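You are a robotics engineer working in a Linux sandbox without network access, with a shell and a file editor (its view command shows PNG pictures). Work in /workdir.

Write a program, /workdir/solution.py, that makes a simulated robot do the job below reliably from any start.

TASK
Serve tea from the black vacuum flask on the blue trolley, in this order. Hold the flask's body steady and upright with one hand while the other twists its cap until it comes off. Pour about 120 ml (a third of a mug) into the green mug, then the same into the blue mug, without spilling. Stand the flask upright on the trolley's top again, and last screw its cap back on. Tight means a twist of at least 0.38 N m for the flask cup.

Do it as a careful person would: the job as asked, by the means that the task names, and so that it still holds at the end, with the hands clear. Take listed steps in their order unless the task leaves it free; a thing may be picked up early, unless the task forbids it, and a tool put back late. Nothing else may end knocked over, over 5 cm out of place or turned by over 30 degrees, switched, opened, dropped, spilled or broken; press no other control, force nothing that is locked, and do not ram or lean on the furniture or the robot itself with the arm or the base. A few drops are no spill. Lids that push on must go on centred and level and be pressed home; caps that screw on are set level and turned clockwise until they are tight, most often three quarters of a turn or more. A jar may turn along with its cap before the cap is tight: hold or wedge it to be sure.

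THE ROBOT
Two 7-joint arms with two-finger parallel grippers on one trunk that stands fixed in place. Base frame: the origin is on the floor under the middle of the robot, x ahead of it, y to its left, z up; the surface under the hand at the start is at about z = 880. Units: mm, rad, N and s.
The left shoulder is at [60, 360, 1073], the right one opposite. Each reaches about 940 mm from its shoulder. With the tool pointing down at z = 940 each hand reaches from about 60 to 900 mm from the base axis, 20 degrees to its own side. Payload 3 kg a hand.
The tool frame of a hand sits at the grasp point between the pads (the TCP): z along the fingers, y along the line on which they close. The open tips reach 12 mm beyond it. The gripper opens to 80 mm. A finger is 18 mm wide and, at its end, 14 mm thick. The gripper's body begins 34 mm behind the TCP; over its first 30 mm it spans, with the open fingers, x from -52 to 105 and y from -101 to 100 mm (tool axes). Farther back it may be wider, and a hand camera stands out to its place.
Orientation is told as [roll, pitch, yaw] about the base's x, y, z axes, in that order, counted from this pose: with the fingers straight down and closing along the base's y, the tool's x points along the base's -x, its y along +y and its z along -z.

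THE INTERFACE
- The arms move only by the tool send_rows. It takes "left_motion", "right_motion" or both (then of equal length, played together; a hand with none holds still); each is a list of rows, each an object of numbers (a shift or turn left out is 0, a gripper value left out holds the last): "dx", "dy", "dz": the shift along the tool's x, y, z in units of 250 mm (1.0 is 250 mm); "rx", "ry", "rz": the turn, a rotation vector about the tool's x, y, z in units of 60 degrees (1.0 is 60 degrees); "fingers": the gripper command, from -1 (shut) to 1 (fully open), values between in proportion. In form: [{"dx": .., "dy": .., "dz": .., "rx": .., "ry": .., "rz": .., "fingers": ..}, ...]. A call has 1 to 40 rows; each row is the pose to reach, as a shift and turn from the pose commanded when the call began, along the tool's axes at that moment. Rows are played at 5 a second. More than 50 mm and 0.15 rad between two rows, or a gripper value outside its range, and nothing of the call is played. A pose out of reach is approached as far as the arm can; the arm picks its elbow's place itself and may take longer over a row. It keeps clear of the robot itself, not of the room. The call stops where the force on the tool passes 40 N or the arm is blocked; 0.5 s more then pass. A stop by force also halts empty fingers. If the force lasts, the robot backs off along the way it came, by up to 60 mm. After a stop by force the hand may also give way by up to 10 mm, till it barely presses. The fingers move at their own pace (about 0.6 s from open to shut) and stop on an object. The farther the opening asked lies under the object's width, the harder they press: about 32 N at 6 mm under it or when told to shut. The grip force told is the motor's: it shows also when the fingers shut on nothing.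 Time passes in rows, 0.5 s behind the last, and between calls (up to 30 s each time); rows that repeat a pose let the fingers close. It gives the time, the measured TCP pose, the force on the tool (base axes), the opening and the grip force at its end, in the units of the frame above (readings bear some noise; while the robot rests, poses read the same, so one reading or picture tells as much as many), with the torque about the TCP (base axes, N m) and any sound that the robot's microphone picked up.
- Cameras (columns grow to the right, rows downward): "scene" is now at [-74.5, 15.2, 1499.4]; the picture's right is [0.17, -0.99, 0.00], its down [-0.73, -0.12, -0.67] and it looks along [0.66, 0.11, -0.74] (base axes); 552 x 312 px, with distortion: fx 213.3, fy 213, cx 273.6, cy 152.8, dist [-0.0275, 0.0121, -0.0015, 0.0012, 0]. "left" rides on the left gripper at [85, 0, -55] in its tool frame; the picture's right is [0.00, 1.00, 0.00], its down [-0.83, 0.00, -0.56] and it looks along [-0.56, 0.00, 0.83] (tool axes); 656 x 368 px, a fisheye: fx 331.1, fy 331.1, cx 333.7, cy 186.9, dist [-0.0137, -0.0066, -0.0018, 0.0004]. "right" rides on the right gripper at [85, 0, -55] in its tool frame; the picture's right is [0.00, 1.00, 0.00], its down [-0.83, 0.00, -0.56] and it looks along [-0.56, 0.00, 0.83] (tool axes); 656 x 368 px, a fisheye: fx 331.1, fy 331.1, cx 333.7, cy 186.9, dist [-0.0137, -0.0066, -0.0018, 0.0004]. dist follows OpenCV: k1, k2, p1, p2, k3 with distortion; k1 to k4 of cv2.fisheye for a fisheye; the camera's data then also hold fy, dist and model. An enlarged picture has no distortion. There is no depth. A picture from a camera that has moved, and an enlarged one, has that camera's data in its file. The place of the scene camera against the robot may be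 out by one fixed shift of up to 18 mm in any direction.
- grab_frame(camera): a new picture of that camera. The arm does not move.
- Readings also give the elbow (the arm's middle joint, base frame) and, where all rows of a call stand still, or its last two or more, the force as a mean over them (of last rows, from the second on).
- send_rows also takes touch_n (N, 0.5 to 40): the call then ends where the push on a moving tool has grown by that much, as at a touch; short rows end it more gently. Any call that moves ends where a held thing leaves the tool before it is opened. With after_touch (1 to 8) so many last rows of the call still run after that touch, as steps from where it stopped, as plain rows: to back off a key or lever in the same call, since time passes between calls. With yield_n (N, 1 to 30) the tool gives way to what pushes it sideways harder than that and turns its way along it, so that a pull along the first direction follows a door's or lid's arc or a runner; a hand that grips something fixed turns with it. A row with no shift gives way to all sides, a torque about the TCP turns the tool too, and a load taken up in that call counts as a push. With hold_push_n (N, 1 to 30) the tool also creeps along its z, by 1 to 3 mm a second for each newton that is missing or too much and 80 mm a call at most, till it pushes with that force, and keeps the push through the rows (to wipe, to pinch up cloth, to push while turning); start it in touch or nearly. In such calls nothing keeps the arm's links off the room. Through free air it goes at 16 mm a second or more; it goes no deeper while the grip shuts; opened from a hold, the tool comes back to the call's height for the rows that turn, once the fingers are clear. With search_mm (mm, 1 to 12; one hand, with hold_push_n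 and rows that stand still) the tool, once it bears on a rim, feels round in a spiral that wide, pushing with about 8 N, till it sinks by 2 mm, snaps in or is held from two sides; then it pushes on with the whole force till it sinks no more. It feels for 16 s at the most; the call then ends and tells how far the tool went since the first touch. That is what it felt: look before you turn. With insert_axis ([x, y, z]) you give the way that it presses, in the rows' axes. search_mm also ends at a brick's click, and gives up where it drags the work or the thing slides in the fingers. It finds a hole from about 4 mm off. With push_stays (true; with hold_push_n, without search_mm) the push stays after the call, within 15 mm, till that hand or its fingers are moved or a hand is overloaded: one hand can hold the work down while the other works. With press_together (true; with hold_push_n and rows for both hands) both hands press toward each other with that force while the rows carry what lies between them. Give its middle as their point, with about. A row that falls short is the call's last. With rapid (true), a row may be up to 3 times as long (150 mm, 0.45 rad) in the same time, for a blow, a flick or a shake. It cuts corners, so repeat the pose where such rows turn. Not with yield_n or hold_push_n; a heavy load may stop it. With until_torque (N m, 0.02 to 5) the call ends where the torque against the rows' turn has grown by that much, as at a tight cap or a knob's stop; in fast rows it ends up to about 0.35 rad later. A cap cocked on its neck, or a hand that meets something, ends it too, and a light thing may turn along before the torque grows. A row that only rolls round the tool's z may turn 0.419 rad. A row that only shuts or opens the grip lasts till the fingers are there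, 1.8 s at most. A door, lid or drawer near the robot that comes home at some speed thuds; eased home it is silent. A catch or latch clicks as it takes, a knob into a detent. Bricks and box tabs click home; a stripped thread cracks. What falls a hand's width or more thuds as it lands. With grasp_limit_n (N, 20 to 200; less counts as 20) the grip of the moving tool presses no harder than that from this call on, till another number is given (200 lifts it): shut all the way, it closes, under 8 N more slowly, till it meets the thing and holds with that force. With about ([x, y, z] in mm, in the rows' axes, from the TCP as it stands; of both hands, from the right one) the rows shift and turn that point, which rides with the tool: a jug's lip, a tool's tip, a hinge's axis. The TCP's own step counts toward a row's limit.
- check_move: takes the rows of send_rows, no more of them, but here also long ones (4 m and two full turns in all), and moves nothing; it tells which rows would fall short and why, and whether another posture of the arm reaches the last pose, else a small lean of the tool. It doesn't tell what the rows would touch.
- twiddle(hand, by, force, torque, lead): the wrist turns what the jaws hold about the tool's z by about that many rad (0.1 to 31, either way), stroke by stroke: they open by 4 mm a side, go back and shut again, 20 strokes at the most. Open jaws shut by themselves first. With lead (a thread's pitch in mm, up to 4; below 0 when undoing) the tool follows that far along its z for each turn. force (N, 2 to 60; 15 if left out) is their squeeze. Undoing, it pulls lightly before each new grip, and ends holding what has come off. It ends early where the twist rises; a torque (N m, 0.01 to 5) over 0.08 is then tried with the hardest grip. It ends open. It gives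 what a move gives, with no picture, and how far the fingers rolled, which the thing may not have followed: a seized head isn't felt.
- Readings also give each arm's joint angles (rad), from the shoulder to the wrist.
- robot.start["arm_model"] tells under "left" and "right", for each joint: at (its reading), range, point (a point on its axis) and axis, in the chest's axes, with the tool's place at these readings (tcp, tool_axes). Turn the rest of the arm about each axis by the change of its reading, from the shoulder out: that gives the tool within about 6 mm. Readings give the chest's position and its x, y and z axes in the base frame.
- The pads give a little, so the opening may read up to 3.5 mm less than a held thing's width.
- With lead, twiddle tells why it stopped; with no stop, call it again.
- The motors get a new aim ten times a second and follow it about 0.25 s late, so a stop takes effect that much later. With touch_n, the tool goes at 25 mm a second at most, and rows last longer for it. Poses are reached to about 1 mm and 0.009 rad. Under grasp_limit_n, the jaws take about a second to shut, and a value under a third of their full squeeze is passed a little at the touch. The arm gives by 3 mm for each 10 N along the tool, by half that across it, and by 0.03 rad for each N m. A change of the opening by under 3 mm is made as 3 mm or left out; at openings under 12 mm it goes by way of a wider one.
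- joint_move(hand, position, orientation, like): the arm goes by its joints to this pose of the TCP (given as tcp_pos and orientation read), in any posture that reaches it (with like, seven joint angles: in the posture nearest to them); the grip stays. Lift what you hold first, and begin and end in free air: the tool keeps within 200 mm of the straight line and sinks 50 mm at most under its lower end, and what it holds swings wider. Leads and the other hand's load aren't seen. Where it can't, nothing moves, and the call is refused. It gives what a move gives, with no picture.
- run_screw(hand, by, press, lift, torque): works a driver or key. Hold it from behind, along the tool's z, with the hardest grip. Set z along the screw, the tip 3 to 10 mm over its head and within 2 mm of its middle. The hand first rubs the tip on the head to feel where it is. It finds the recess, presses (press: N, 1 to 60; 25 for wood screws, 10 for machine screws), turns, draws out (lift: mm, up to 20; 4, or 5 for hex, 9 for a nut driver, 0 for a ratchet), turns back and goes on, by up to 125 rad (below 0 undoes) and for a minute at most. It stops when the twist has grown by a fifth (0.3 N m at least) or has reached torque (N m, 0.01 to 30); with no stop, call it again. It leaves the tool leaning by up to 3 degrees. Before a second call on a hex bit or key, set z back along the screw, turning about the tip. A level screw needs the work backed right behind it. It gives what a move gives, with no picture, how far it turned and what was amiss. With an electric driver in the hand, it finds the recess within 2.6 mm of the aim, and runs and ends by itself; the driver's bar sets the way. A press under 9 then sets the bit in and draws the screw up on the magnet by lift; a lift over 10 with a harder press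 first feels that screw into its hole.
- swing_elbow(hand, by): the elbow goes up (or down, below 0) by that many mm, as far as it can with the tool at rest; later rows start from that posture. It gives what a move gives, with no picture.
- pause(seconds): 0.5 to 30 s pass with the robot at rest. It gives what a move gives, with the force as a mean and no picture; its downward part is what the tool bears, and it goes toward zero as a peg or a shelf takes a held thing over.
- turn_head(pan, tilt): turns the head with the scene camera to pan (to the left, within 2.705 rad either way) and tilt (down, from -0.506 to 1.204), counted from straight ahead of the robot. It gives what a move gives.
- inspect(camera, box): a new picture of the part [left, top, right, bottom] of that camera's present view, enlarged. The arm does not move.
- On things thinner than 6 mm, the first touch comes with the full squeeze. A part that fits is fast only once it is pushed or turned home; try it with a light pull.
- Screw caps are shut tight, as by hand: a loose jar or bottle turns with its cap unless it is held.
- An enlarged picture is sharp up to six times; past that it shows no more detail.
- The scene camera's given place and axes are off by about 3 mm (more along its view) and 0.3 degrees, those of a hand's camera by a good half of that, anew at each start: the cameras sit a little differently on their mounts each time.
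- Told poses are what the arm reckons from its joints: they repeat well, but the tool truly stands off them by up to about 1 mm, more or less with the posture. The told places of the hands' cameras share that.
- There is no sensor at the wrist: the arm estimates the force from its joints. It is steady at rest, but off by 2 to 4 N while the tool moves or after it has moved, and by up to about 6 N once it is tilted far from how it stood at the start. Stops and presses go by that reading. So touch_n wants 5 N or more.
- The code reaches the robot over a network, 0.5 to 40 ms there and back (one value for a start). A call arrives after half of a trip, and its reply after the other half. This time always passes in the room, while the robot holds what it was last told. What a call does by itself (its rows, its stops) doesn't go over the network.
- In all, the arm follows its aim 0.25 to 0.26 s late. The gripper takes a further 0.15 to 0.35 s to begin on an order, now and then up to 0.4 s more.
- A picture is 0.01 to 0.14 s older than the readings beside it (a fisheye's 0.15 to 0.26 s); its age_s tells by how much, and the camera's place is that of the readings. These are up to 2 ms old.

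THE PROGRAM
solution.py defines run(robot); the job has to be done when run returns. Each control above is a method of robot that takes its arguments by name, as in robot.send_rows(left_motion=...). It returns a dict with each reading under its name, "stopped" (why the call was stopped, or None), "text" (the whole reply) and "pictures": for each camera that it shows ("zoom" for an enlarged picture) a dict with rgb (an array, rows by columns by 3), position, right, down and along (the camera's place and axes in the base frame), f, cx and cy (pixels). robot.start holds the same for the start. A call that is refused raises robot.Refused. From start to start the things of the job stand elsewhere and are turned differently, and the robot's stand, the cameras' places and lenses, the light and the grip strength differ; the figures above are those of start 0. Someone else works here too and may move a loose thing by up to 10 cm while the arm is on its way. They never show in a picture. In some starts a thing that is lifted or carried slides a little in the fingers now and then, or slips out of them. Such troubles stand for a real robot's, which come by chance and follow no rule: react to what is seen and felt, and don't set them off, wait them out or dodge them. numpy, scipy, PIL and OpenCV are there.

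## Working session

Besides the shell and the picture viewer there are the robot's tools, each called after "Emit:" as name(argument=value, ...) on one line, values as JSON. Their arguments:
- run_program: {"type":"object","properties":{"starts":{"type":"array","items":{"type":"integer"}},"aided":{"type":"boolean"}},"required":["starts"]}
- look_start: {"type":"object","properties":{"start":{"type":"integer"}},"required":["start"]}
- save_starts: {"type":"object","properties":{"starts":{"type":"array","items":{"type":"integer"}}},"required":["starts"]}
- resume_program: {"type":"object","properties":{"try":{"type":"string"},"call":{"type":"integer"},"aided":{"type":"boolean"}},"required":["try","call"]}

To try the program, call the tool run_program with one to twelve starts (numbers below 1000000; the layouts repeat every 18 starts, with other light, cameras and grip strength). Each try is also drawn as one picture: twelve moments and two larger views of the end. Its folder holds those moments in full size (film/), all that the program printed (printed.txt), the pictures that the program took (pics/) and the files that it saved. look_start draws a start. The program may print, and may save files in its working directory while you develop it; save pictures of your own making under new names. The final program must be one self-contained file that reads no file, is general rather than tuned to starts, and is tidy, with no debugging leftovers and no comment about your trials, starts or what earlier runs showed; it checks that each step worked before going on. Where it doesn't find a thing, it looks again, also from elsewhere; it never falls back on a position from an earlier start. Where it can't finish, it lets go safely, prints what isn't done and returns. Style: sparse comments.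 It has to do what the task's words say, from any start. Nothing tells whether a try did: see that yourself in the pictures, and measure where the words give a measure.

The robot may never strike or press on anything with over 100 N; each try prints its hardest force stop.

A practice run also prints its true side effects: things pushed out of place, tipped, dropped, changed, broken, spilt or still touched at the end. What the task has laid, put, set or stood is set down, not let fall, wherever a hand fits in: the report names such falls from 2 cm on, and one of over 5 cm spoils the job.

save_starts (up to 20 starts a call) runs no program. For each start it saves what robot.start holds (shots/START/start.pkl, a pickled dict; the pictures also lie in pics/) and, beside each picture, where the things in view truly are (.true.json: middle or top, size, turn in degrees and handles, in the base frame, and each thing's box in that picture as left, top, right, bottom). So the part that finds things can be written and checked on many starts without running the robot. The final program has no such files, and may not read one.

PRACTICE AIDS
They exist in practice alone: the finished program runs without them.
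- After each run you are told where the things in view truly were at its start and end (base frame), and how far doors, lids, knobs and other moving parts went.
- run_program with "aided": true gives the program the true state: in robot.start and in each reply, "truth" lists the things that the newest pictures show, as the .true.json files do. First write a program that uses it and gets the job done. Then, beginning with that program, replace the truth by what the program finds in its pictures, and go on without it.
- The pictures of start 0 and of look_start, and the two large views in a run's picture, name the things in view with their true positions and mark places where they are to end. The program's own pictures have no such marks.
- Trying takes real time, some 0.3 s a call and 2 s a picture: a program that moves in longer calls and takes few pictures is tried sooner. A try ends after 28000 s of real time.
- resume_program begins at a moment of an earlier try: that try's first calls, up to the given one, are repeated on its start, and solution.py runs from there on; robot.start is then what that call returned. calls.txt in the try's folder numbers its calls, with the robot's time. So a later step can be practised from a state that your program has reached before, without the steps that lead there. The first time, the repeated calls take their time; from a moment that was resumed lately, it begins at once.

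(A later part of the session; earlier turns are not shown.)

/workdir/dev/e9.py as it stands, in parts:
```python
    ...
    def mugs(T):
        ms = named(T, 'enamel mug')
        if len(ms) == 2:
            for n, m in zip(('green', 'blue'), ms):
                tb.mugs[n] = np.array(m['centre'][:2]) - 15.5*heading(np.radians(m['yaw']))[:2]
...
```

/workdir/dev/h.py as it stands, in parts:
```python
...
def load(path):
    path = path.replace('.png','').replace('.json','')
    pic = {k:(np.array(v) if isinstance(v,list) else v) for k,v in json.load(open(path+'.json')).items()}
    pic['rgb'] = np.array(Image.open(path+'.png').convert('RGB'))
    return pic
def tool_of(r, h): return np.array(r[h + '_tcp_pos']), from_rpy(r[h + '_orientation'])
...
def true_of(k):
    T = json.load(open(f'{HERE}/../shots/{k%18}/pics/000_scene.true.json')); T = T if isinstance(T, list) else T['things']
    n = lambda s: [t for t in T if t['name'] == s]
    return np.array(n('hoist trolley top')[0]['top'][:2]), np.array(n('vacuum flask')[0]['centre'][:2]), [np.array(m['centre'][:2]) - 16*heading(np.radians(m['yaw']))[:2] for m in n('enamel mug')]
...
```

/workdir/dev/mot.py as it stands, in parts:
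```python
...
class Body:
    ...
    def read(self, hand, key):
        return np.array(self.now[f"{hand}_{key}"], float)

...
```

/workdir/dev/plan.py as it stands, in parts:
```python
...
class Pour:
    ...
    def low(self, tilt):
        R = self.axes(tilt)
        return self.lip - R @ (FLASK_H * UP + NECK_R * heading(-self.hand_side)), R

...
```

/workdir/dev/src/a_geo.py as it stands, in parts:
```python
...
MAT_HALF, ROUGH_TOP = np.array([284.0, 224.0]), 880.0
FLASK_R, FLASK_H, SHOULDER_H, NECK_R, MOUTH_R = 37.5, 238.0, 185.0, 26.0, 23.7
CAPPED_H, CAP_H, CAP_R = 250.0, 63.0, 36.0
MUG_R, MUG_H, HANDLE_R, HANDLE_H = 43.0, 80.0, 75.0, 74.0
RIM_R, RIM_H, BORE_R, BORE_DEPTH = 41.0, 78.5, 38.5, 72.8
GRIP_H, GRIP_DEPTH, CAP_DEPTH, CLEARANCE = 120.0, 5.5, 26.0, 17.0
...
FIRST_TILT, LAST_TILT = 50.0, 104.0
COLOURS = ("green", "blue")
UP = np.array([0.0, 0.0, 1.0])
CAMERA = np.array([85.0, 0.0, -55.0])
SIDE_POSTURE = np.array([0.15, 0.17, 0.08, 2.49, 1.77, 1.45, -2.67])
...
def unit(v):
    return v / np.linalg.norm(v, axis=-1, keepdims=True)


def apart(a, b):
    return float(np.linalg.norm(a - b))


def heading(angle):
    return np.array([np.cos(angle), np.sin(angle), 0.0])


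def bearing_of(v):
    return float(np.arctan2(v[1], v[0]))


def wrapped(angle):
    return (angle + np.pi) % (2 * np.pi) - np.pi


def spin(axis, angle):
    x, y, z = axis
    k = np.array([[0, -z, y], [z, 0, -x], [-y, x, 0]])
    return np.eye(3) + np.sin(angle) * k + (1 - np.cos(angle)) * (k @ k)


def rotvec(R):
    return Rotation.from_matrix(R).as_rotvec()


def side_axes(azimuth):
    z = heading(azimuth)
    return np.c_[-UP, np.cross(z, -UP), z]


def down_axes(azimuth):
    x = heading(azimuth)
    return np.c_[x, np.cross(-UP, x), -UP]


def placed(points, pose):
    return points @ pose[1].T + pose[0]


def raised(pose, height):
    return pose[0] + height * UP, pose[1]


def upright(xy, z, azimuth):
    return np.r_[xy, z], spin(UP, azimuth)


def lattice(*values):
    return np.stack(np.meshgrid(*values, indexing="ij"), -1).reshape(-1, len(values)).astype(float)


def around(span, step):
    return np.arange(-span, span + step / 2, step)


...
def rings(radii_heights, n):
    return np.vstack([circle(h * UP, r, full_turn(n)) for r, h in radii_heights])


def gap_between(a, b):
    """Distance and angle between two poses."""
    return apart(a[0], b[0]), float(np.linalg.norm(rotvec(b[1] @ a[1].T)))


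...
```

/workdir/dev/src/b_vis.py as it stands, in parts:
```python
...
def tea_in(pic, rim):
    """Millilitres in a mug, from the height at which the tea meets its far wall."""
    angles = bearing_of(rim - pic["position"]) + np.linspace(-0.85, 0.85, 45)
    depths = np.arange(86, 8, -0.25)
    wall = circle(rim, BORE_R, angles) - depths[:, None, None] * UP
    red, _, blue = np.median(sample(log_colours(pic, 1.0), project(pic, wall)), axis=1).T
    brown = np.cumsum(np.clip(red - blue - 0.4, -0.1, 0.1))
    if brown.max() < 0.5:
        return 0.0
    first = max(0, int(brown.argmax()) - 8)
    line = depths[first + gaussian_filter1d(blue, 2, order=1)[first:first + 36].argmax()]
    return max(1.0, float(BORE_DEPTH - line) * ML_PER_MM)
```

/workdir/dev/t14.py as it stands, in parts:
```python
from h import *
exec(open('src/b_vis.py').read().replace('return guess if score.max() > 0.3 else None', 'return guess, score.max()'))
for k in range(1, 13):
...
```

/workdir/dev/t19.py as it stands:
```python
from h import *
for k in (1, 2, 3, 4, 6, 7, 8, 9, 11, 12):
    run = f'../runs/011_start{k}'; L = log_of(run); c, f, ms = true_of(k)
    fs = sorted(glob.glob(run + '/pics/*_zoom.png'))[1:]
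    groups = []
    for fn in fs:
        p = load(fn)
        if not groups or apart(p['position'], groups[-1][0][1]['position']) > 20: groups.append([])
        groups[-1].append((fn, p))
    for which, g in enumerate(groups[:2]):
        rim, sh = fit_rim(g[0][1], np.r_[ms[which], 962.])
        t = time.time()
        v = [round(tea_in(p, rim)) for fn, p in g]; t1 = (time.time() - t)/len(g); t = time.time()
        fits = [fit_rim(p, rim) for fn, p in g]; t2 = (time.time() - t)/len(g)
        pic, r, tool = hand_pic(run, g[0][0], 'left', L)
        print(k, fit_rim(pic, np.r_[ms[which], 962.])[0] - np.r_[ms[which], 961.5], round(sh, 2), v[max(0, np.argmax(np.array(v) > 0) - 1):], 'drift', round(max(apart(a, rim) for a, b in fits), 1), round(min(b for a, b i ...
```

View /workdir/pics/s1.png

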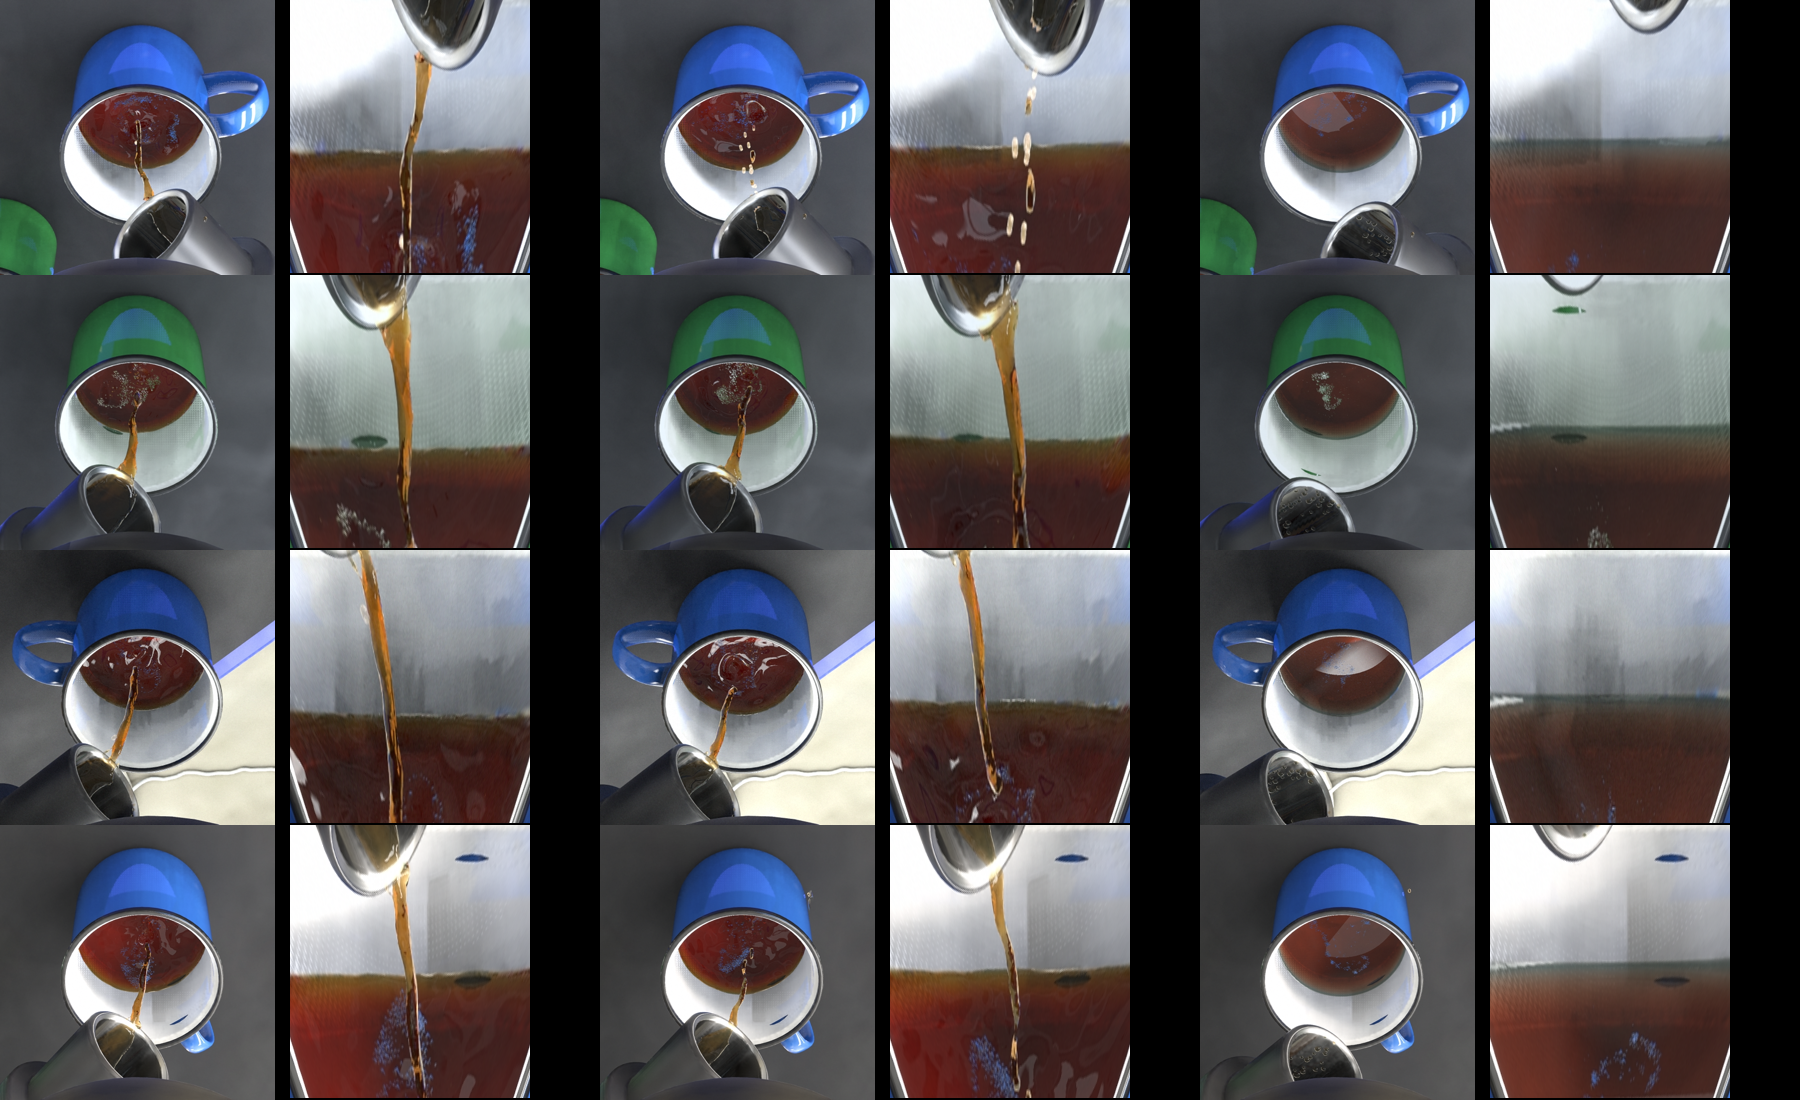

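```bash
cd /workdir/dev; python3 - <<'E'
s = open('src/b_vis.py').read()
s = s.replace('''    brown = np.cumsum(np.clip(red - blue - 0.4, -0.1, 0.1))
    if brown.max() < 0.5:''', '''    tint = red - blue - np.percentile(red - blue, 15)
    brown = np.cumsum(np.clip(tint - 0.25, -0.1, 0.1))
    if brown.max() < 0.5:''').replace('first:first + 36', 'first:first + 40')
open('src/b_vis.py', 'w').write(s)
s = open('src/a_geo.py').read().replace('41.0, 78.5, 38.5, 72.8', '41.25, 78.5, 38.7, 73.2'); open('src/a_geo.py', 'w').write(s)
E
python3 t19.py
```

```text
1 [-0.06  0.08  1.81] 1.0 [0, 1, 15, 39, 55, 64, 74, 89, 93, 102, 113, 126] drift 0.5 0.83 [0.01 0.01]
1 [2.41 0.5  0.86] 0.97 [0, 12, 24, 32, 48, 61, 69, 77, 86, 99, 103, 110, 116, 130] drift 1.0 0.77 [0.   0.01]
2 [1.85 1.38 0.02] 1.0 [0, 1, 12, 36, 48, 55, 68, 74, 84, 99, 112, 124] drift 0.5 0.82 [0.   0.01]
2 [ 0.96 -0.46  0.42] 1.0 [0, 1, 10, 33, 48, 59, 62, 75, 84, 94, 103, 104, 110, 112, 116, 130] drift 0.8 0.79 [0.   0.01]
3 [-0.92  0.89  1.1 ] 1.0 [0, 1, 15, 24, 43, 53, 62, 73, 87, 100, 103, 108, 113, 120, 133] drift 0.5 0.86 [0.   0.01]
3 [2.13 0.85 1.23] 0.88 [0, 1, 22, 39, 47, 60, 68, 72, 87, 99, 103, 110, 115, 127] drift 0.4 0.77 [0.   0.01]
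4 [1.57 0.99 1.58] 0.96 [0, 1, 26, 42, 55, 66, 77, 83, 93, 99, 107, 108, 115, 128] drift 0.4 0.74 [0.   0.01]
4 [-0.04  0.98  1.06] 0.93 [0] drift 0.0 0.93 [0.   0.01]
6 [1.04 0.16 0.38] 1.0 [0, 1, 12, 35, 41, 54, 66, 80, 90, 97, 95, 106, 119, 129] drift 0.4 0.98 [0.   0.01]
6 [-0.32 -0.54  0.26] 1.0 [0] drift 0.0 1.0 [0.   0.01]
7 [-0.6  -0.07  0.1 ] 1.0 [0, 1, 12, 27, 44, 60, 68, 73, 89, 108] drift 0.5 0.82 [0.   0.01]
7 [1.11 1.06 0.53] 0.96 [0] drift 0.0 0.96 [0.   0.01]
8 [-0.21 -0.98  0.65] 1.0 [0, 1, 14, 36, 48, 59, 70, 82, 89, 99, 107, 106, 110, 126] drift 0.6 0.84 [0.   0.01]
8 [-0.22 -0.55  0.46] 0.98 [0, 1, 17, 26, 36, 50, 59, 72, 79, 89, 99, 106, 112, 122] drift 0.9 0.82 [0.   0.01]
9 [ 0.14 -0.64  0.6 ] 0.96 [0, 0] drift 0.2 0.92 [0.01 0.01]
11 [0.08 1.41 0.86] 1.0 [0, 1, 17, 41, 49, 61, 73, 84, 103] drift 0.6 0.8 [0.   0.01]
11 [1.42 0.56 0.93] 1.0 [0, 1, 16, 36, 44, 54, 70, 79, 86, 96, 106, 108, 114, 128] drift 0.6 0.74 [0.   0.01]
12 [0.38 1.18 0.97] 1.0 [0, 4, 22, 52, 64, 66, 81, 94, 101, 107, 117, 127] drift 0.4 0.93 [0.   0.01]
12 [-1.28  0.01  1.46] 1.0 [0, 2, 27, 42, 57, 69, 77, 80, 84, 106, 119] drift 0.7 0.87 [0.   0.01]
```

```bash
cd /workdir/dev; cat > src/c_plan.py <<'E'


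# Models and plans

HAND_SKIN = np.vstack([
    lattice([-10, 10], [-54, 54], [12]), lattice([-10, 10], [-68, 68], [-24]),
    lattice([-32, 32], [-75, -38, 0, 38, 75], [-34, -66, -100]), lattice([-24, 24], [-101, 101], [-34, -66, -100]),
    lattice([-52], [-30, 30], [-40, -90]), lattice([65, 105], [-26, 26], [-34, -80]),
    rings([(48, -120), (52, -160), (55, -200), (55, -240), (55, -280)], 8)])
HAND_BALLS = np.array([[0, -65, -65, 50], [0, 0, -70, 55], [0, 65, -65, 50], [82, 0, -58, 38], [0, -45, -8, 28],
                       [0, 45, -8, 28], [0, 0, 8, 48], [0, 0, -140, 55], [0, 0, -220, 65]], float)
FLASK_SKIN = rings([(FLASK_R, h) for h in np.linspace(0, SHOULDER_H, 7)]
                   + [(NECK_R, h) for h in np.linspace(205, FLASK_H, 3)], 16)


class Arm:
    def __init__(self, start, hand):
        model, chest = start["arm_model"][hand], np.array(start["chest position"])
        self.zero = np.array(model["at"])
        self.low, self.high = np.array(model["range"]).T
        self.low[3] = 0.45  # The elbow is at full stretch here, well before its stop.
        self.points, self.axes = np.array(model["point"]) + chest, unit(np.array(model["axis"]))
        self.tcp = np.array(model["tcp"]) + chest
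        self.tool = Rotation.from_matrix(np.array(model["tool_axes"]).T).as_matrix()

    def forward(self, q):
        R, t = np.eye(3), np.zeros(3)
        points, axes = np.empty((7, 3)), np.empty((7, 3))
        for i in range(7):
            points[i], axes[i] = R @ self.points[i] + t, R @ self.axes[i]
            R = R @ spin(self.axes[i], q[i] - self.zero[i])
            t = points[i] - R @ self.points[i]
        return (R @ self.tcp + t, R @ self.tool), points, axes

    def solve(self, pose, q, rounds):
        mid, half = (self.low + self.high) / 2, (self.high - self.low) / 2
        for n in range(rounds):
            (p, R), points, axes = self.forward(q)
            error = np.r_[(pose[0] - p) / 300, rotvec(pose[1] @ R.T)]
            if np.linalg.norm(error) < 2e-3 and n > 1:
                return q
            J = np.vstack([np.cross(axes, p - points).T / 300, axes.T])
            inverse = J.T @ np.linalg.inv(J @ J.T + 1e-3 * np.eye(6))
            relief = -0.15 * ((q - mid) / half) ** 5 * (n < rounds // 3)
            dq = inverse @ error + relief - inverse @ (J @ relief)
            q = np.clip(q + dq * min(1, 0.4 / (np.abs(dq).max() + 1e-9)), self.low, self.high)
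        return None

    def trace(self, q, poses):
        """Joint angles along the poses, or None where the arm cannot follow them."""
        path = []
        for pose in poses:
            q = self.solve(pose, q, 14 if path else 40)
            if q is None:
                return None
            path.append(q)
        return np.array(path)

    def margin(self, path):
        return -1.0 if path is None else float(np.minimum(path - self.low, self.high - path).min())

    def balls(self, q):
        tool, joints, _ = self.forward(q)
        forearm = np.linspace(joints[3], joints[5], 6)
        return np.vstack([np.c_[placed(HAND_BALLS[:, :3], tool), HAND_BALLS[:, 3]], np.c_[forearm, np.full(6, 75)]])


def ball_gap(a, b):
    return float((np.linalg.norm(a[:, None, :3] - b[:, :3], axis=2) - a[:, None, 3] - b[:, 3]).min())


class Trolley:
    def __init__(self, centre, turn):
        self.centre, self.turn, self.top, self.mugs = centre, turn, ROUGH_TOP, {}

    def point(self, xy, height=0.0):
        return np.r_[xy, self.top + height]

    def overhang(self, xy):
        return (np.abs((xy - self.centre) @ spin(UP, self.turn)[:2, :2]) - MAT_HALF).max(-1)

    def posts(self):
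        """The mugs as cylinders, whichever way their handles are turned."""
        return [(xy, r, self.top + h) for xy in self.mugs.values() for r, h in ((MUG_R, MUG_H), (HANDLE_R, HANDLE_H))]

    def gap(self, points):
        return min(np.maximum(np.linalg.norm(points[:, :2] - xy, axis=1) - r, points[:, 2] - z).min()
                   for xy, r, z in self.posts())

    def rise(self, points, over):
        """How far the points have to go up to pass that far over the top and the mugs."""
        floor = np.full(len(points), self.top)
        for xy, r, z in self.posts():
            near = np.linalg.norm(points[:, :2] - xy, axis=1) < r + 12
            floor[near] = np.maximum(floor[near], z)
        return float((floor + over - points[:, 2]).max())


class Hold:
    """How the flask sits in the right hand: gripped at a height, its axis at a depth in the pads and leaning in them."""

    def __init__(self, height=GRIP_H, depth=GRIP_DEPTH, lean=0.0):
        self.height, self.depth, self.lean = height, depth, lean
        self.axes = spin([0, 1, 0], lean) @ side_axes(0).T
        self.foot = depth * UP - height * self.axes[:, 2]

    def slid(self, mm):
        return Hold(self.height + mm, self.depth, self.lean)

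    def flask(self, tool):
        return placed(self.foot, tool), tool[1] @ self.axes

    def tool(self, flask):
        R = flask[1] @ self.axes.T
        return flask[0] - R @ self.foot, R

    def skin(self, flask):
        return np.vstack([placed(FLASK_SKIN, flask), placed(HAND_SKIN, self.tool(flask))])

    def balls(self, arm, q):
        middles = placed(np.linspace(25, 215, 4)[:, None] * UP, self.flask(arm.forward(q)[0]))
        return np.vstack([arm.balls(q), np.c_[middles, np.full(4, 45)]])


class Pour:
    """Flask poses that bring the lip over a mug as the flask tilts (degrees) toward a bearing."""

    def __init__(self, trolley, hold, mug, bearing, hand_side):
        self.bearing, self.hand_side = bearing, hand_side
        self.lip = trolley.point(mug, MUG_H + 18) - 8 * heading(bearing)
        self.tilts = np.linspace(FIRST_TILT, LAST_TILT, 10)
        self.lifts = np.array([max(0.0, trolley.rise(hold.skin(self.lowest(t)), 13)) for t in self.tilts])
        foot = self.at(FIRST_TILT)[0]
        self.early = np.linspace(0, FIRST_TILT, 6)
        self.feet = np.array([foot + UP * trolley.rise(hold.skin((foot, self.axes(t))), CLEARANCE)
                              for t in self.early[:-1]] + [foot])

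    def axes(self, tilt):
        return spin(np.cross(UP, heading(self.bearing)), np.radians(tilt)) @ spin(UP, self.bearing + self.hand_side)

    def lowest(self, tilt):
        R = self.axes(tilt)
        return self.lip - R @ (FLASK_H * UP + NECK_R * heading(-self.hand_side)), R

    def at(self, tilt):
        if tilt < FIRST_TILT:
            return np.array([np.interp(tilt, self.early, c) for c in self.feet.T]), self.axes(tilt)
        return raised(self.lowest(tilt), np.interp(tilt, self.tilts, self.lifts))

    def between(self, a, b, step):
        return [self.at(t) for t in np.linspace(a, b, 1 + max(1, int(np.ceil(abs(b - a) / step))))[1:]]


def carry_path(trolley, hold, a, b):
    """Flask poses from a to b, as low as the mugs allow, and the greatest lift among them."""
    way = [a] + steps(a, b, 12, 0.05)
    need = np.array([max(0.0, trolley.rise(hold.skin(f), CLEARANCE)) for f in way])
    index = np.arange(len(way))
    lifts = [(need - 8.0 * np.maximum(0, np.abs(index - k) - 1)).max() for k in index]
    marks = [a] + [raised(f, h) for f, h in zip(way, lifts)] + [b]
    poses = [f for m, n in zip(marks, marks[1:]) if gap_between(m, n) > (0.3, 0) or gap_between(m, n)[1] > 0.005
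             for f in steps(m, n, 16, 0.06)]
    return poses or [b], max(lifts)


def backed(tool, mm):
    return tool[0] - mm * tool[1][:, 2], tool[1]


def hand_gap(trolley, tool, standoff):
    return trolley.gap(np.vstack([placed(HAND_SKIN, backed(tool, d)) for d in np.linspace(0, standoff, 8)]))


def plan_grasp(arm, trolley, xy):
    """The side from which to take the flask, and from how far off; or None."""
    options = []
    for azimuth, standoff in lattice(np.radians(np.arange(30, 156, 5)), [210, 140, 75]):
        tool = Hold().tool(upright(xy, trolley.top, azimuth))
        gap = hand_gap(trolley, tool, standoff)
        if gap > -15:
            margin = arm.margin(arm.trace(SIDE_POSTURE, [backed(tool, d) for d in np.linspace(standoff, 0, 4)]))
            score = min(gap, 25) / 12 + 3 * min(margin, 0.45) + standoff / 200 - 0.4 * abs(azimuth - np.pi / 2)
            options += [(score, azimuth, standoff)] * (margin > 0.05)
    return max(options)[1:] if options else None


def cap_pose(trolley, xy):
    return trolley.point(xy, CAPPED_H - CAP_DEPTH), down_axes(np.radians(30))


def mouth_view(trolley, xy):
    p, R = cap_pose(trolley, xy)
    return p + 110 * UP - 46 * R[:, 0], R


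def cap_in_reach(arm, q, trolley, xy):
    seat = cap_pose(trolley, xy)
    return arm.margin(arm.trace(q, [mouth_view(trolley, xy), raised(seat, 80), seat])[:, :]) > 0.3 \
        if arm.trace(q, [mouth_view(trolley, xy), raised(seat, 80), seat]) is not None else False


def plan_stand(arm, q, trolley, hold, here, near, suits):
    """An upright flask pose on the top, as near to a place as the mugs and the arm allow; or None."""
    places = near + lattice(around(400, 20), around(400, 20))
    places = places[trolley.overhang(places) < -55]
    options = lattice(np.arange(len(places)), np.radians(np.arange(50, 141, 10)))
    index, azimuths = options[:, 0].astype(int), options[:, 1]
    costs = (np.linalg.norm(places - near, axis=1)[index] / 100 + 0.4 * np.abs(azimuths - np.pi / 2)
             + 0.3 * np.abs(azimuths - bearing_of(here[1][:, 0])))
    unsuited = set()
    for k in np.argsort(costs):
        spot = upright(places[index[k]], trolley.top, azimuths[k])
        tool = Hold().tool(spot)
        if index[k] in unsuited or trolley.gap(placed(FLASK_SKIN, spot)) < 25 or hand_gap(trolley, tool, 90) < 15:
            continue
        if not suits(spot[0][:2]):
            unsuited.add(index[k])
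        elif arm.margin(arm.trace(q, steps(hold.tool(here), tool, 60, 0.25) + [backed(tool, 90)])) > 0.08:
            return spot
    return None


def plan_pour(arm, q, trolley, hold, here, mug):
    """The lowest pour that the arm can follow with ease, and its joint angles from upright to the last tilt; or None."""
    options = []
    for bearing, hand_side in np.radians(lattice(np.arange(-20, 181, 10), np.arange(-60, 76, 15))):
        if 40 < np.degrees(bearing + hand_side) < 165:
            pour = Pour(trolley, hold, mug, bearing, hand_side)
            cost = (pour.lifts[4:8].mean() / 25 + (pour.feet[:, 2].max() - trolley.top) / 150
                    + max(0.0, trolley.overhang(pour.feet[0, :2]) + 30) / 100 + 0.15 * abs(abs(hand_side) - 0.7))
            options.append((cost, pour))
    lowest, best = np.inf, None
    for cost, pour in sorted(options, key=lambda option: option[0]):
        if cost > lowest:
            break
        way, lift = carry_path(trolley, hold, here, pour.at(0))
        tilting = pour.between(0, LAST_TILT, 8)
        path = arm.trace(q, [hold.tool(f) for f in way[::-4][::-1] + tilting])
        if path is not None:
            cost += (lift / 200 + 6 * max(0.0, 0.4 - arm.margin(path[-len(tilting):]))
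                     + 3 * max(0.0, 0.2 - arm.margin(path)))
            if cost < lowest:
                lowest, best = cost, (pour, path[-len(tilting) - 1:])
    return best


def view_pose(target, bearing, distance, slope=np.radians(58), off_axis=np.radians(21)):
    """Tool pose whose camera sees the target beside what the fingers hold."""
    h = heading(bearing)
    R = spin(np.cross(UP, h), slope + off_axis - np.pi / 2) @ down_axes(bearing + np.pi)
    return target - distance * (h * np.cos(slope) - UP * np.sin(slope)) - R @ CAMERA, R


def plan_view(arm, q, here, target, distances, obstacles, dislike):
    """The bearing and pose from which the left camera best sees a target, clear of the obstacles; or None."""
    highest, best = -np.inf, None
    for bearing, distance in lattice(np.radians(np.arange(-150, 51, 10)), distances):
        pose = view_pose(target, bearing, distance)
        score = -dislike(bearing, placed(CAMERA, pose)) - distance / 400
        path = arm.trace(q, steps(here, pose, 70, 0.3)) if score + 4 > highest else None
        if path is not None:
            gap = ball_gap(np.vstack([arm.balls(j) for j in path]), obstacles)
            score += min(gap, 60) / 25 + 4 * min(arm.margin(path), 0.4)
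            if gap > 5 and score > highest:
                highest, best = score, (bearing, pose)
    return best
E
python3 - <<'E'
s = open('src/c_plan.py').read()
a = s.index('    return arm.margin(arm.trace(q, [mouth_view'); b = s.index('def plan_stand')
s = s[:a] + '    return arm.margin(arm.trace(q, [mouth_view(trolley, xy), raised(seat, 80), seat])) > 0.3\n\n\n' + s[b:]
s = s.replace('''if gap_between(m, n) > (0.3, 0) or gap_between(m, n)[1] > 0.005
''', '''if not close(m, n, 0.3, 0.005)
''').replace('''    poses = [f for m, n in zip(marks, marks[1:]) if not close(m, n, 0.3, 0.005)
             for f in steps(m, n, 16, 0.06)]''', '''    poses = [f for m, n in zip(marks, marks[1:]) if not close(m, n, 0.3, 0.005) for f in steps(m, n, 16, 0.06)]''')
open('src/c_plan.py', 'w').write(s)
s = open('src/a_geo.py').read()
a = s.index('def gap_between')
s = s[:a] + '''def close(a, b, mm, rad):
    return apart(a[0], b[0]) <= mm and np.linalg.norm(rotvec(b[1] @ a[1].T)) <= rad


def steps(a, b, mm, rad):
    turn = rotvec(b[1] @ a[1].T)
    n = max(1, int(np.ceil(max(apart(a[0], b[0]) / mm, np.linalg.norm(turn) / rad))))
    return [(a[0] + s * (b[0] - a[0]), Rotation.from_rotvec(s * turn).as_matrix() @ a[1])
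            for s in np.arange(1, n + 1) / n]
'''
open('src/a_geo.py', 'w').write(s)
E
cat > t20.py <<'E'
from h import *
print(Hold().axes, side_axes(0).T, Hold(lean=0.1).axes[:, 2])
rng = np.random.default_rng(int(sys.argv[1]) if len(sys.argv) > 1 else 0)
def survey(tr): return view_pose(tr.point(tr.centre, 37), -np.pi/2, 540, np.radians(62), np.radians(27))
for k in range(18):
    s = pickle.load(open(f'../shots/{k}/start.pkl', 'rb')); c, f, ms = true_of(k)
    Ra, La = Arm(s, 'right'), Arm(s, 'left')
    tr = Trolley(c, 0.); tr.top = 883.
    things = [f] + ms
    if len(sys.argv) > 1:
        while True:
            i = rng.integers(3); new = things[i] + rng.uniform(50, 100)*heading(rng.uniform(0, 7))[:2]
            if tr.overhang(new) < -45 and all(apart(new, t) > 125 for j, t in enumerate(things) if j != i): things[i] = new; break
    f = things[0]; tr.mugs = dict(zip(COLOURS, things[1:]))
    t = time.time(); g = plan_grasp(Ra, tr, f); out = f'{k} {f.round()} '
    if g is None: print(out, 'NO GRASP'); continue
    az, so = g; here = upright(f, 883, az); hold = Hold(); tool = hold.tool(here)
    q = Ra.trace(SIDE_POSTURE, [tool])[-1]
    ql = La.trace(np.array(s['left_joint angles']), steps(tool_of(s, 'left'), survey(tr), 70, 0.3))[-1]
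    suits = lambda xy: cap_in_reach(La, ql, tr, xy)
    out += f'az {np.degrees(az):.0f} so {so} gap {hand_gap(tr, tool, so):.0f} reach {suits(f)} '
    if not suits(f):
        here = plan_stand(Ra, q, tr, hold, here, f, suits); out += f'-> {here[0][:2]} '; q = Ra.trace(q, [hold.tool(here)])[-1]
    home = here[0][:2]
    for n in COLOURS:
        r = plan_pour(Ra, q, tr, hold, here, tr.mugs[n])
        if r is None: out += '| NO POUR'; continue
        P, path = r
        obs = np.vstack([hold.balls(Ra, j) for j in path[6:]])
        def dislike(b, eye):
            aside = abs(wrapped(b - P.bearing - np.pi)); return 0.6*abs(aside - 0.7) + 10*(aside > 1.8)
        v = plan_view(La, ql, survey(tr), tr.point(tr.mugs[n], 60), (360, 420, 480), obs, dislike)
        out += f'| {np.degrees([P.bearing, P.hand_side])} lift {P.lifts[4:8].mean():.0f} m {Ra.margin(path):.2f} oh {tr.overhang(P.feet[0, :2]):.0f} view {v and round(np.degrees(wrapped(v[0] - P.bearing - np.pi)))} {v and round(v[1][0][2])} '
        here = P.at(0); q = path[0]
    spot = plan_stand(Ra, q, tr, hold, here, home, suits)
    print(out, '| end', spot and ((spot[0][:2] - home).round(), round(np.degrees(bearing_of(spot[1][:, 0])))), f'{time.time() - t:.1f}s')
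E
python3 t20.py
```

```text
[[ 0.  0. -1.]
 [ 0.  1.  0.]
 [ 1.  0.  0.]] [[-0. -0. -1.]
 [ 0.  1.  0.]
 [ 1.  0.  0.]] [-1.   0.   0.1]
0 [475. -66.] az 90 so 210.0 gap 145 reach True | [70. 45.] lift 9 m 0.69 oh -60 view 40 1211 | [20. 45.] lift 9 m 0.44 oh -158 view 60 1211  | end (array([0., 0.]), 90) 1.5s
1 [463. -77.] az 90 so 210.0 gap 135 reach True | [80. 45.] lift 9 m 0.58 oh -43 view 40 1211 | [40. 45.] lift 9 m 0.47 oh -128 view 40 1211  | end (array([0., 0.]), 90) 1.5s
2 [377. -89.] az 90 so 210.0 gap 14 reach True | [150. -30.] lift 9 m 0.57 oh -122 view -40 1211 | [150. -30.] lift 9 m 0.60 oh -12 view -40 1211  | end (array([-40.,   0.]), 90) 1.5s
3 [ 480. -142.] az 90 so 210.0 gap 201 reach True | [90. 45.] lift 9 m 0.88 oh -44 view 40 1211 | [20. 45.] lift 9 m 0.51 oh -198 view 80 1211  | end (array([ 0., 20.]), 90) 1.7s
4 [ 350. -212.] az 115 so 210.0 gap 211 reach True | [80. 45.] lift 9 m 0.49 oh -68 view 40 1211 | [20. 45.] lift 9 m 0.35 oh -132 view 60 1211  | end (array([ 0., 40.]), 90) 1.5s
5 [ 396. -183.] az 105 so 210.0 gap 205 reach True | [70. 45.] lift 9 m 0.66 oh -61 view 40 1211 | [10. 45.] lift 9 m 0.38 oh -182 view 100 1261  | end (array([40.,  0.]), 90) 1.5s
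6 [ 451. -213.] az 90 so 210.0 gap 61 reach True | [50. 60.] lift 9 m 0.44 oh -21 view 40 1211 | [10. 75.] lift 9 m 0.41 oh -32 view 90 1211  | end (array([-40.,  40.]), 90) 1.0s
7 [623. -39.] az 90 so 210.0 gap 38 reach True | [70. 45.] lift 9 m 0.59 oh -82 view 40 1211 | [100. -45.] lift 9 m 0.55 oh -137 view -30 1211  | end (array([0., 0.]), 90) 1.7s
8 [ 435. -159.] az 95 so 210.0 gap 67 reach True | [60. 45.] lift 9 m 0.51 oh -56 view 40 1211 | [80. 30.] lift 10 m 0.45 oh -60 view -40 1312  | end (array([0., 0.]), 90) 1.7s
9 [432. -56.] az 95 so 210.0 gap 121 reach True | [30. 45.] lift 9 m 0.56 oh -129 view 40 1211 | [10. 45.] lift 9 m 0.36 oh -103 view 100 1261  | end (array([0., 0.]), 90) 1.4s
10 [ 538. -221.] az 90 so 210.0 gap 110 reach False -> [ 498. -201.] | [60. 45.] lift 9 m 0.56 oh -120 view 40 1211 | [30. 45.] lift 9 m 0.43 oh -137 view 50 1211  | end (array([0., 0.]), 90) 1.4s
11 [ 337. -176.] az 120 so 210.0 gap 135 reach True | [70. 45.] lift 9 m 0.47 oh -54 view 40 1211 | [120. -45.] lift 9 m 0.52 oh -175 view -40 1211  | end (array([40., 40.]), 90) 1.6s
12 [ 501. -172.] az 90 so 210.0 gap 164 reach True | [50. 45.] lift 9 m 0.39 oh -50 view 40 1211 | [ 90. -45.] lift 9 m 0.35 oh -44 view 70 1261  | end (array([0., 0.]), 90) 2.7s
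13 [ 556. -123.] az 90 so 210.0 gap 202 reach True | [90. 45.] lift 9 m 0.72 oh -51 view 40 1211 | [100. -45.] lift 9 m 0.54 oh -113 view 40 1261  | end (array([0., 0.]), 90) 1.5s
14 [ 504. -115.] az 90 so 210.0 gap 57 reach True | [60. 45.] lift 9 m 0.46 oh -87 view 40 1211 | [30. 45.] lift 9 m 0.45 oh -137 view 50 1211  | end (array([0., 0.]), 90) 1.3s
15 [ 467. -102.] az 90 so 210.0 gap 40 reach True | [60. 45.] lift 9 m 0.51 oh -55 view 40 1211 | [30. 45.] lift 9 m 0.43 oh -93 view 60 1211  | end (array([-20.,   0.]), 90) 1.2s
16 [ 538. -232.] az 90 so 210.0 gap 187 reach False -> [ 498. -192.] | [90. 45.] lift 9 m 0.51 oh -51 view 40 1211 | [30. 45.] lift 9 m 0.61 oh -162 view 40 1211  | end (array([0., 0.]), 90) 1.5s
17 [481. -98.] az 90 so 210.0 gap 86 reach True | [70. 45.] lift 9 m 0.57 oh -62 view 40 1211 | [100. -45.] lift 9 m 0.62 oh -51 view 40 1261  | end (array([0., 0.]), 90) 1.7s
```

```bash
cd /workdir/dev; (python3 t20.py 1 > /tmp/a1; python3 t20.py 3 > /tmp/a3) & (python3 t20.py 2 > /tmp/a2; python3 t20.py 4 > /tmp/a4); wait; cat /tmp/a[1-4] | grep -E "NO|None|so 140|so 75|gap -|gap [0-9] |lift [2-9][0-9]|m 0\.[012]|oh [0-9]|False|Error"
```

```text
10 [ 538. -221.] az 90 so 210.0 gap 110 reach False -> [ 498. -201.] | [60. 30.] lift 9 m 0.53 oh -161 view 40 1211 | [30. 45.] lift 9 m 0.43 oh -137 view 50 1211  | end (array([0., 0.]), 90) 1.3s
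16 [ 538. -232.] az 90 so 210.0 gap 187 reach False -> [ 498. -192.] | [90. 45.] lift 9 m 0.51 oh -51 view 40 1211 | [20. 45.] lift 9 m 0.49 oh -117 view 90 1261  | end (array([0., 0.]), 90) 1.6s
10 [ 538. -221.] az 90 so 210.0 gap 110 reach False -> [ 498. -201.] | [50. 30.] lift 9 m 0.43 oh -163 view 40 1211 | [30. 45.] lift 9 m 0.43 oh -137 view 50 1211  | end (array([0., 0.]), 90) 1.3s
13 [ 611. -115.] az 90 so 210.0 gap 226 reach False -> [611.09 -95.27] | [90. 45.] lift 9 m 0.72 oh -51 view 40 1211 | [100. -45.] lift 9 m 0.55 oh -113 view 40 1261  | end (array([0., 0.]), 90) 1.6s
16 [ 538. -232.] az 90 so 210.0 gap 91 reach False -> [ 498. -192.] | [130.  30.] lift 9 m 0.69 oh -28 view -40 1312 | [20. 45.] lift 9 m 0.40 oh -129 view 50 1211  | end (array([0., 0.]), 90) 1.4s
2 [409. -22.] az 85 so 210.0 gap 8 reach True | [150. -30.] lift 9 m 0.56 oh -122 view -40 1211 | [150. -30.] lift 9 m 0.60 oh -12 view -40 1211  | end (array([-40.,  40.]), 80) 1.5s
7 [689. -42.] az 90 so 210.0 gap 84 reach False -> [668.64 -21.71] | [70. 45.] lift 9 m 0.59 oh -82 view 40 1211 | [100. -45.] lift 9 m 0.55 oh -137 view -30 1211  | end (array([0., 0.]), 90) 1.8s
10 [ 538. -221.] az 90 so 210.0 gap 110 reach False -> [ 498. -201.] | [60. 45.] lift 9 m 0.54 oh -115 view 40 1211 | [30. 45.] lift 9 m 0.43 oh -137 view 50 1211  | end (array([0., 0.]), 90) 1.4s
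16 [ 615. -219.] az 90 so 210.0 gap 231 reach False -> [ 575.29 -139.18] | [90. 45.] lift 9 m 0.51 oh -51 view 40 1211 | [30. 45.] lift 9 m 0.61 oh -162 view 40 1211  | end (array([0., 0.]), 90) 1.8s
2 [408.  -4.] az 85 so 210.0 gap 8 reach True | [150. -30.] lift 9 m 0.56 oh -122 view -40 1211 | [150. -30.] lift 9 m 0.60 oh -12 view -40 1211  | end (array([-40.,  40.]), 80) 1.4s
10 [ 538. -221.] az 90 so 210.0 gap 178 reach False -> [ 498. -201.] | [60. 45.] lift 9 m 0.56 oh -120 view 40 1211 | [30. 45.] lift 9 m 0.47 oh -192 view 40 1211  | end (array([0., 0.]), 90) 1.4s
16 [ 487. -211.] az 90 so 210.0 gap 139 reach False -> [ 486.92 -190.63] | [90. 45.] lift 9 m 0.51 oh -51 view 40 1211 | [30. 45.] lift 9 m 0.61 oh -162 view 40 1211  | end (array([0., 0.]), 90) 1.5s
```

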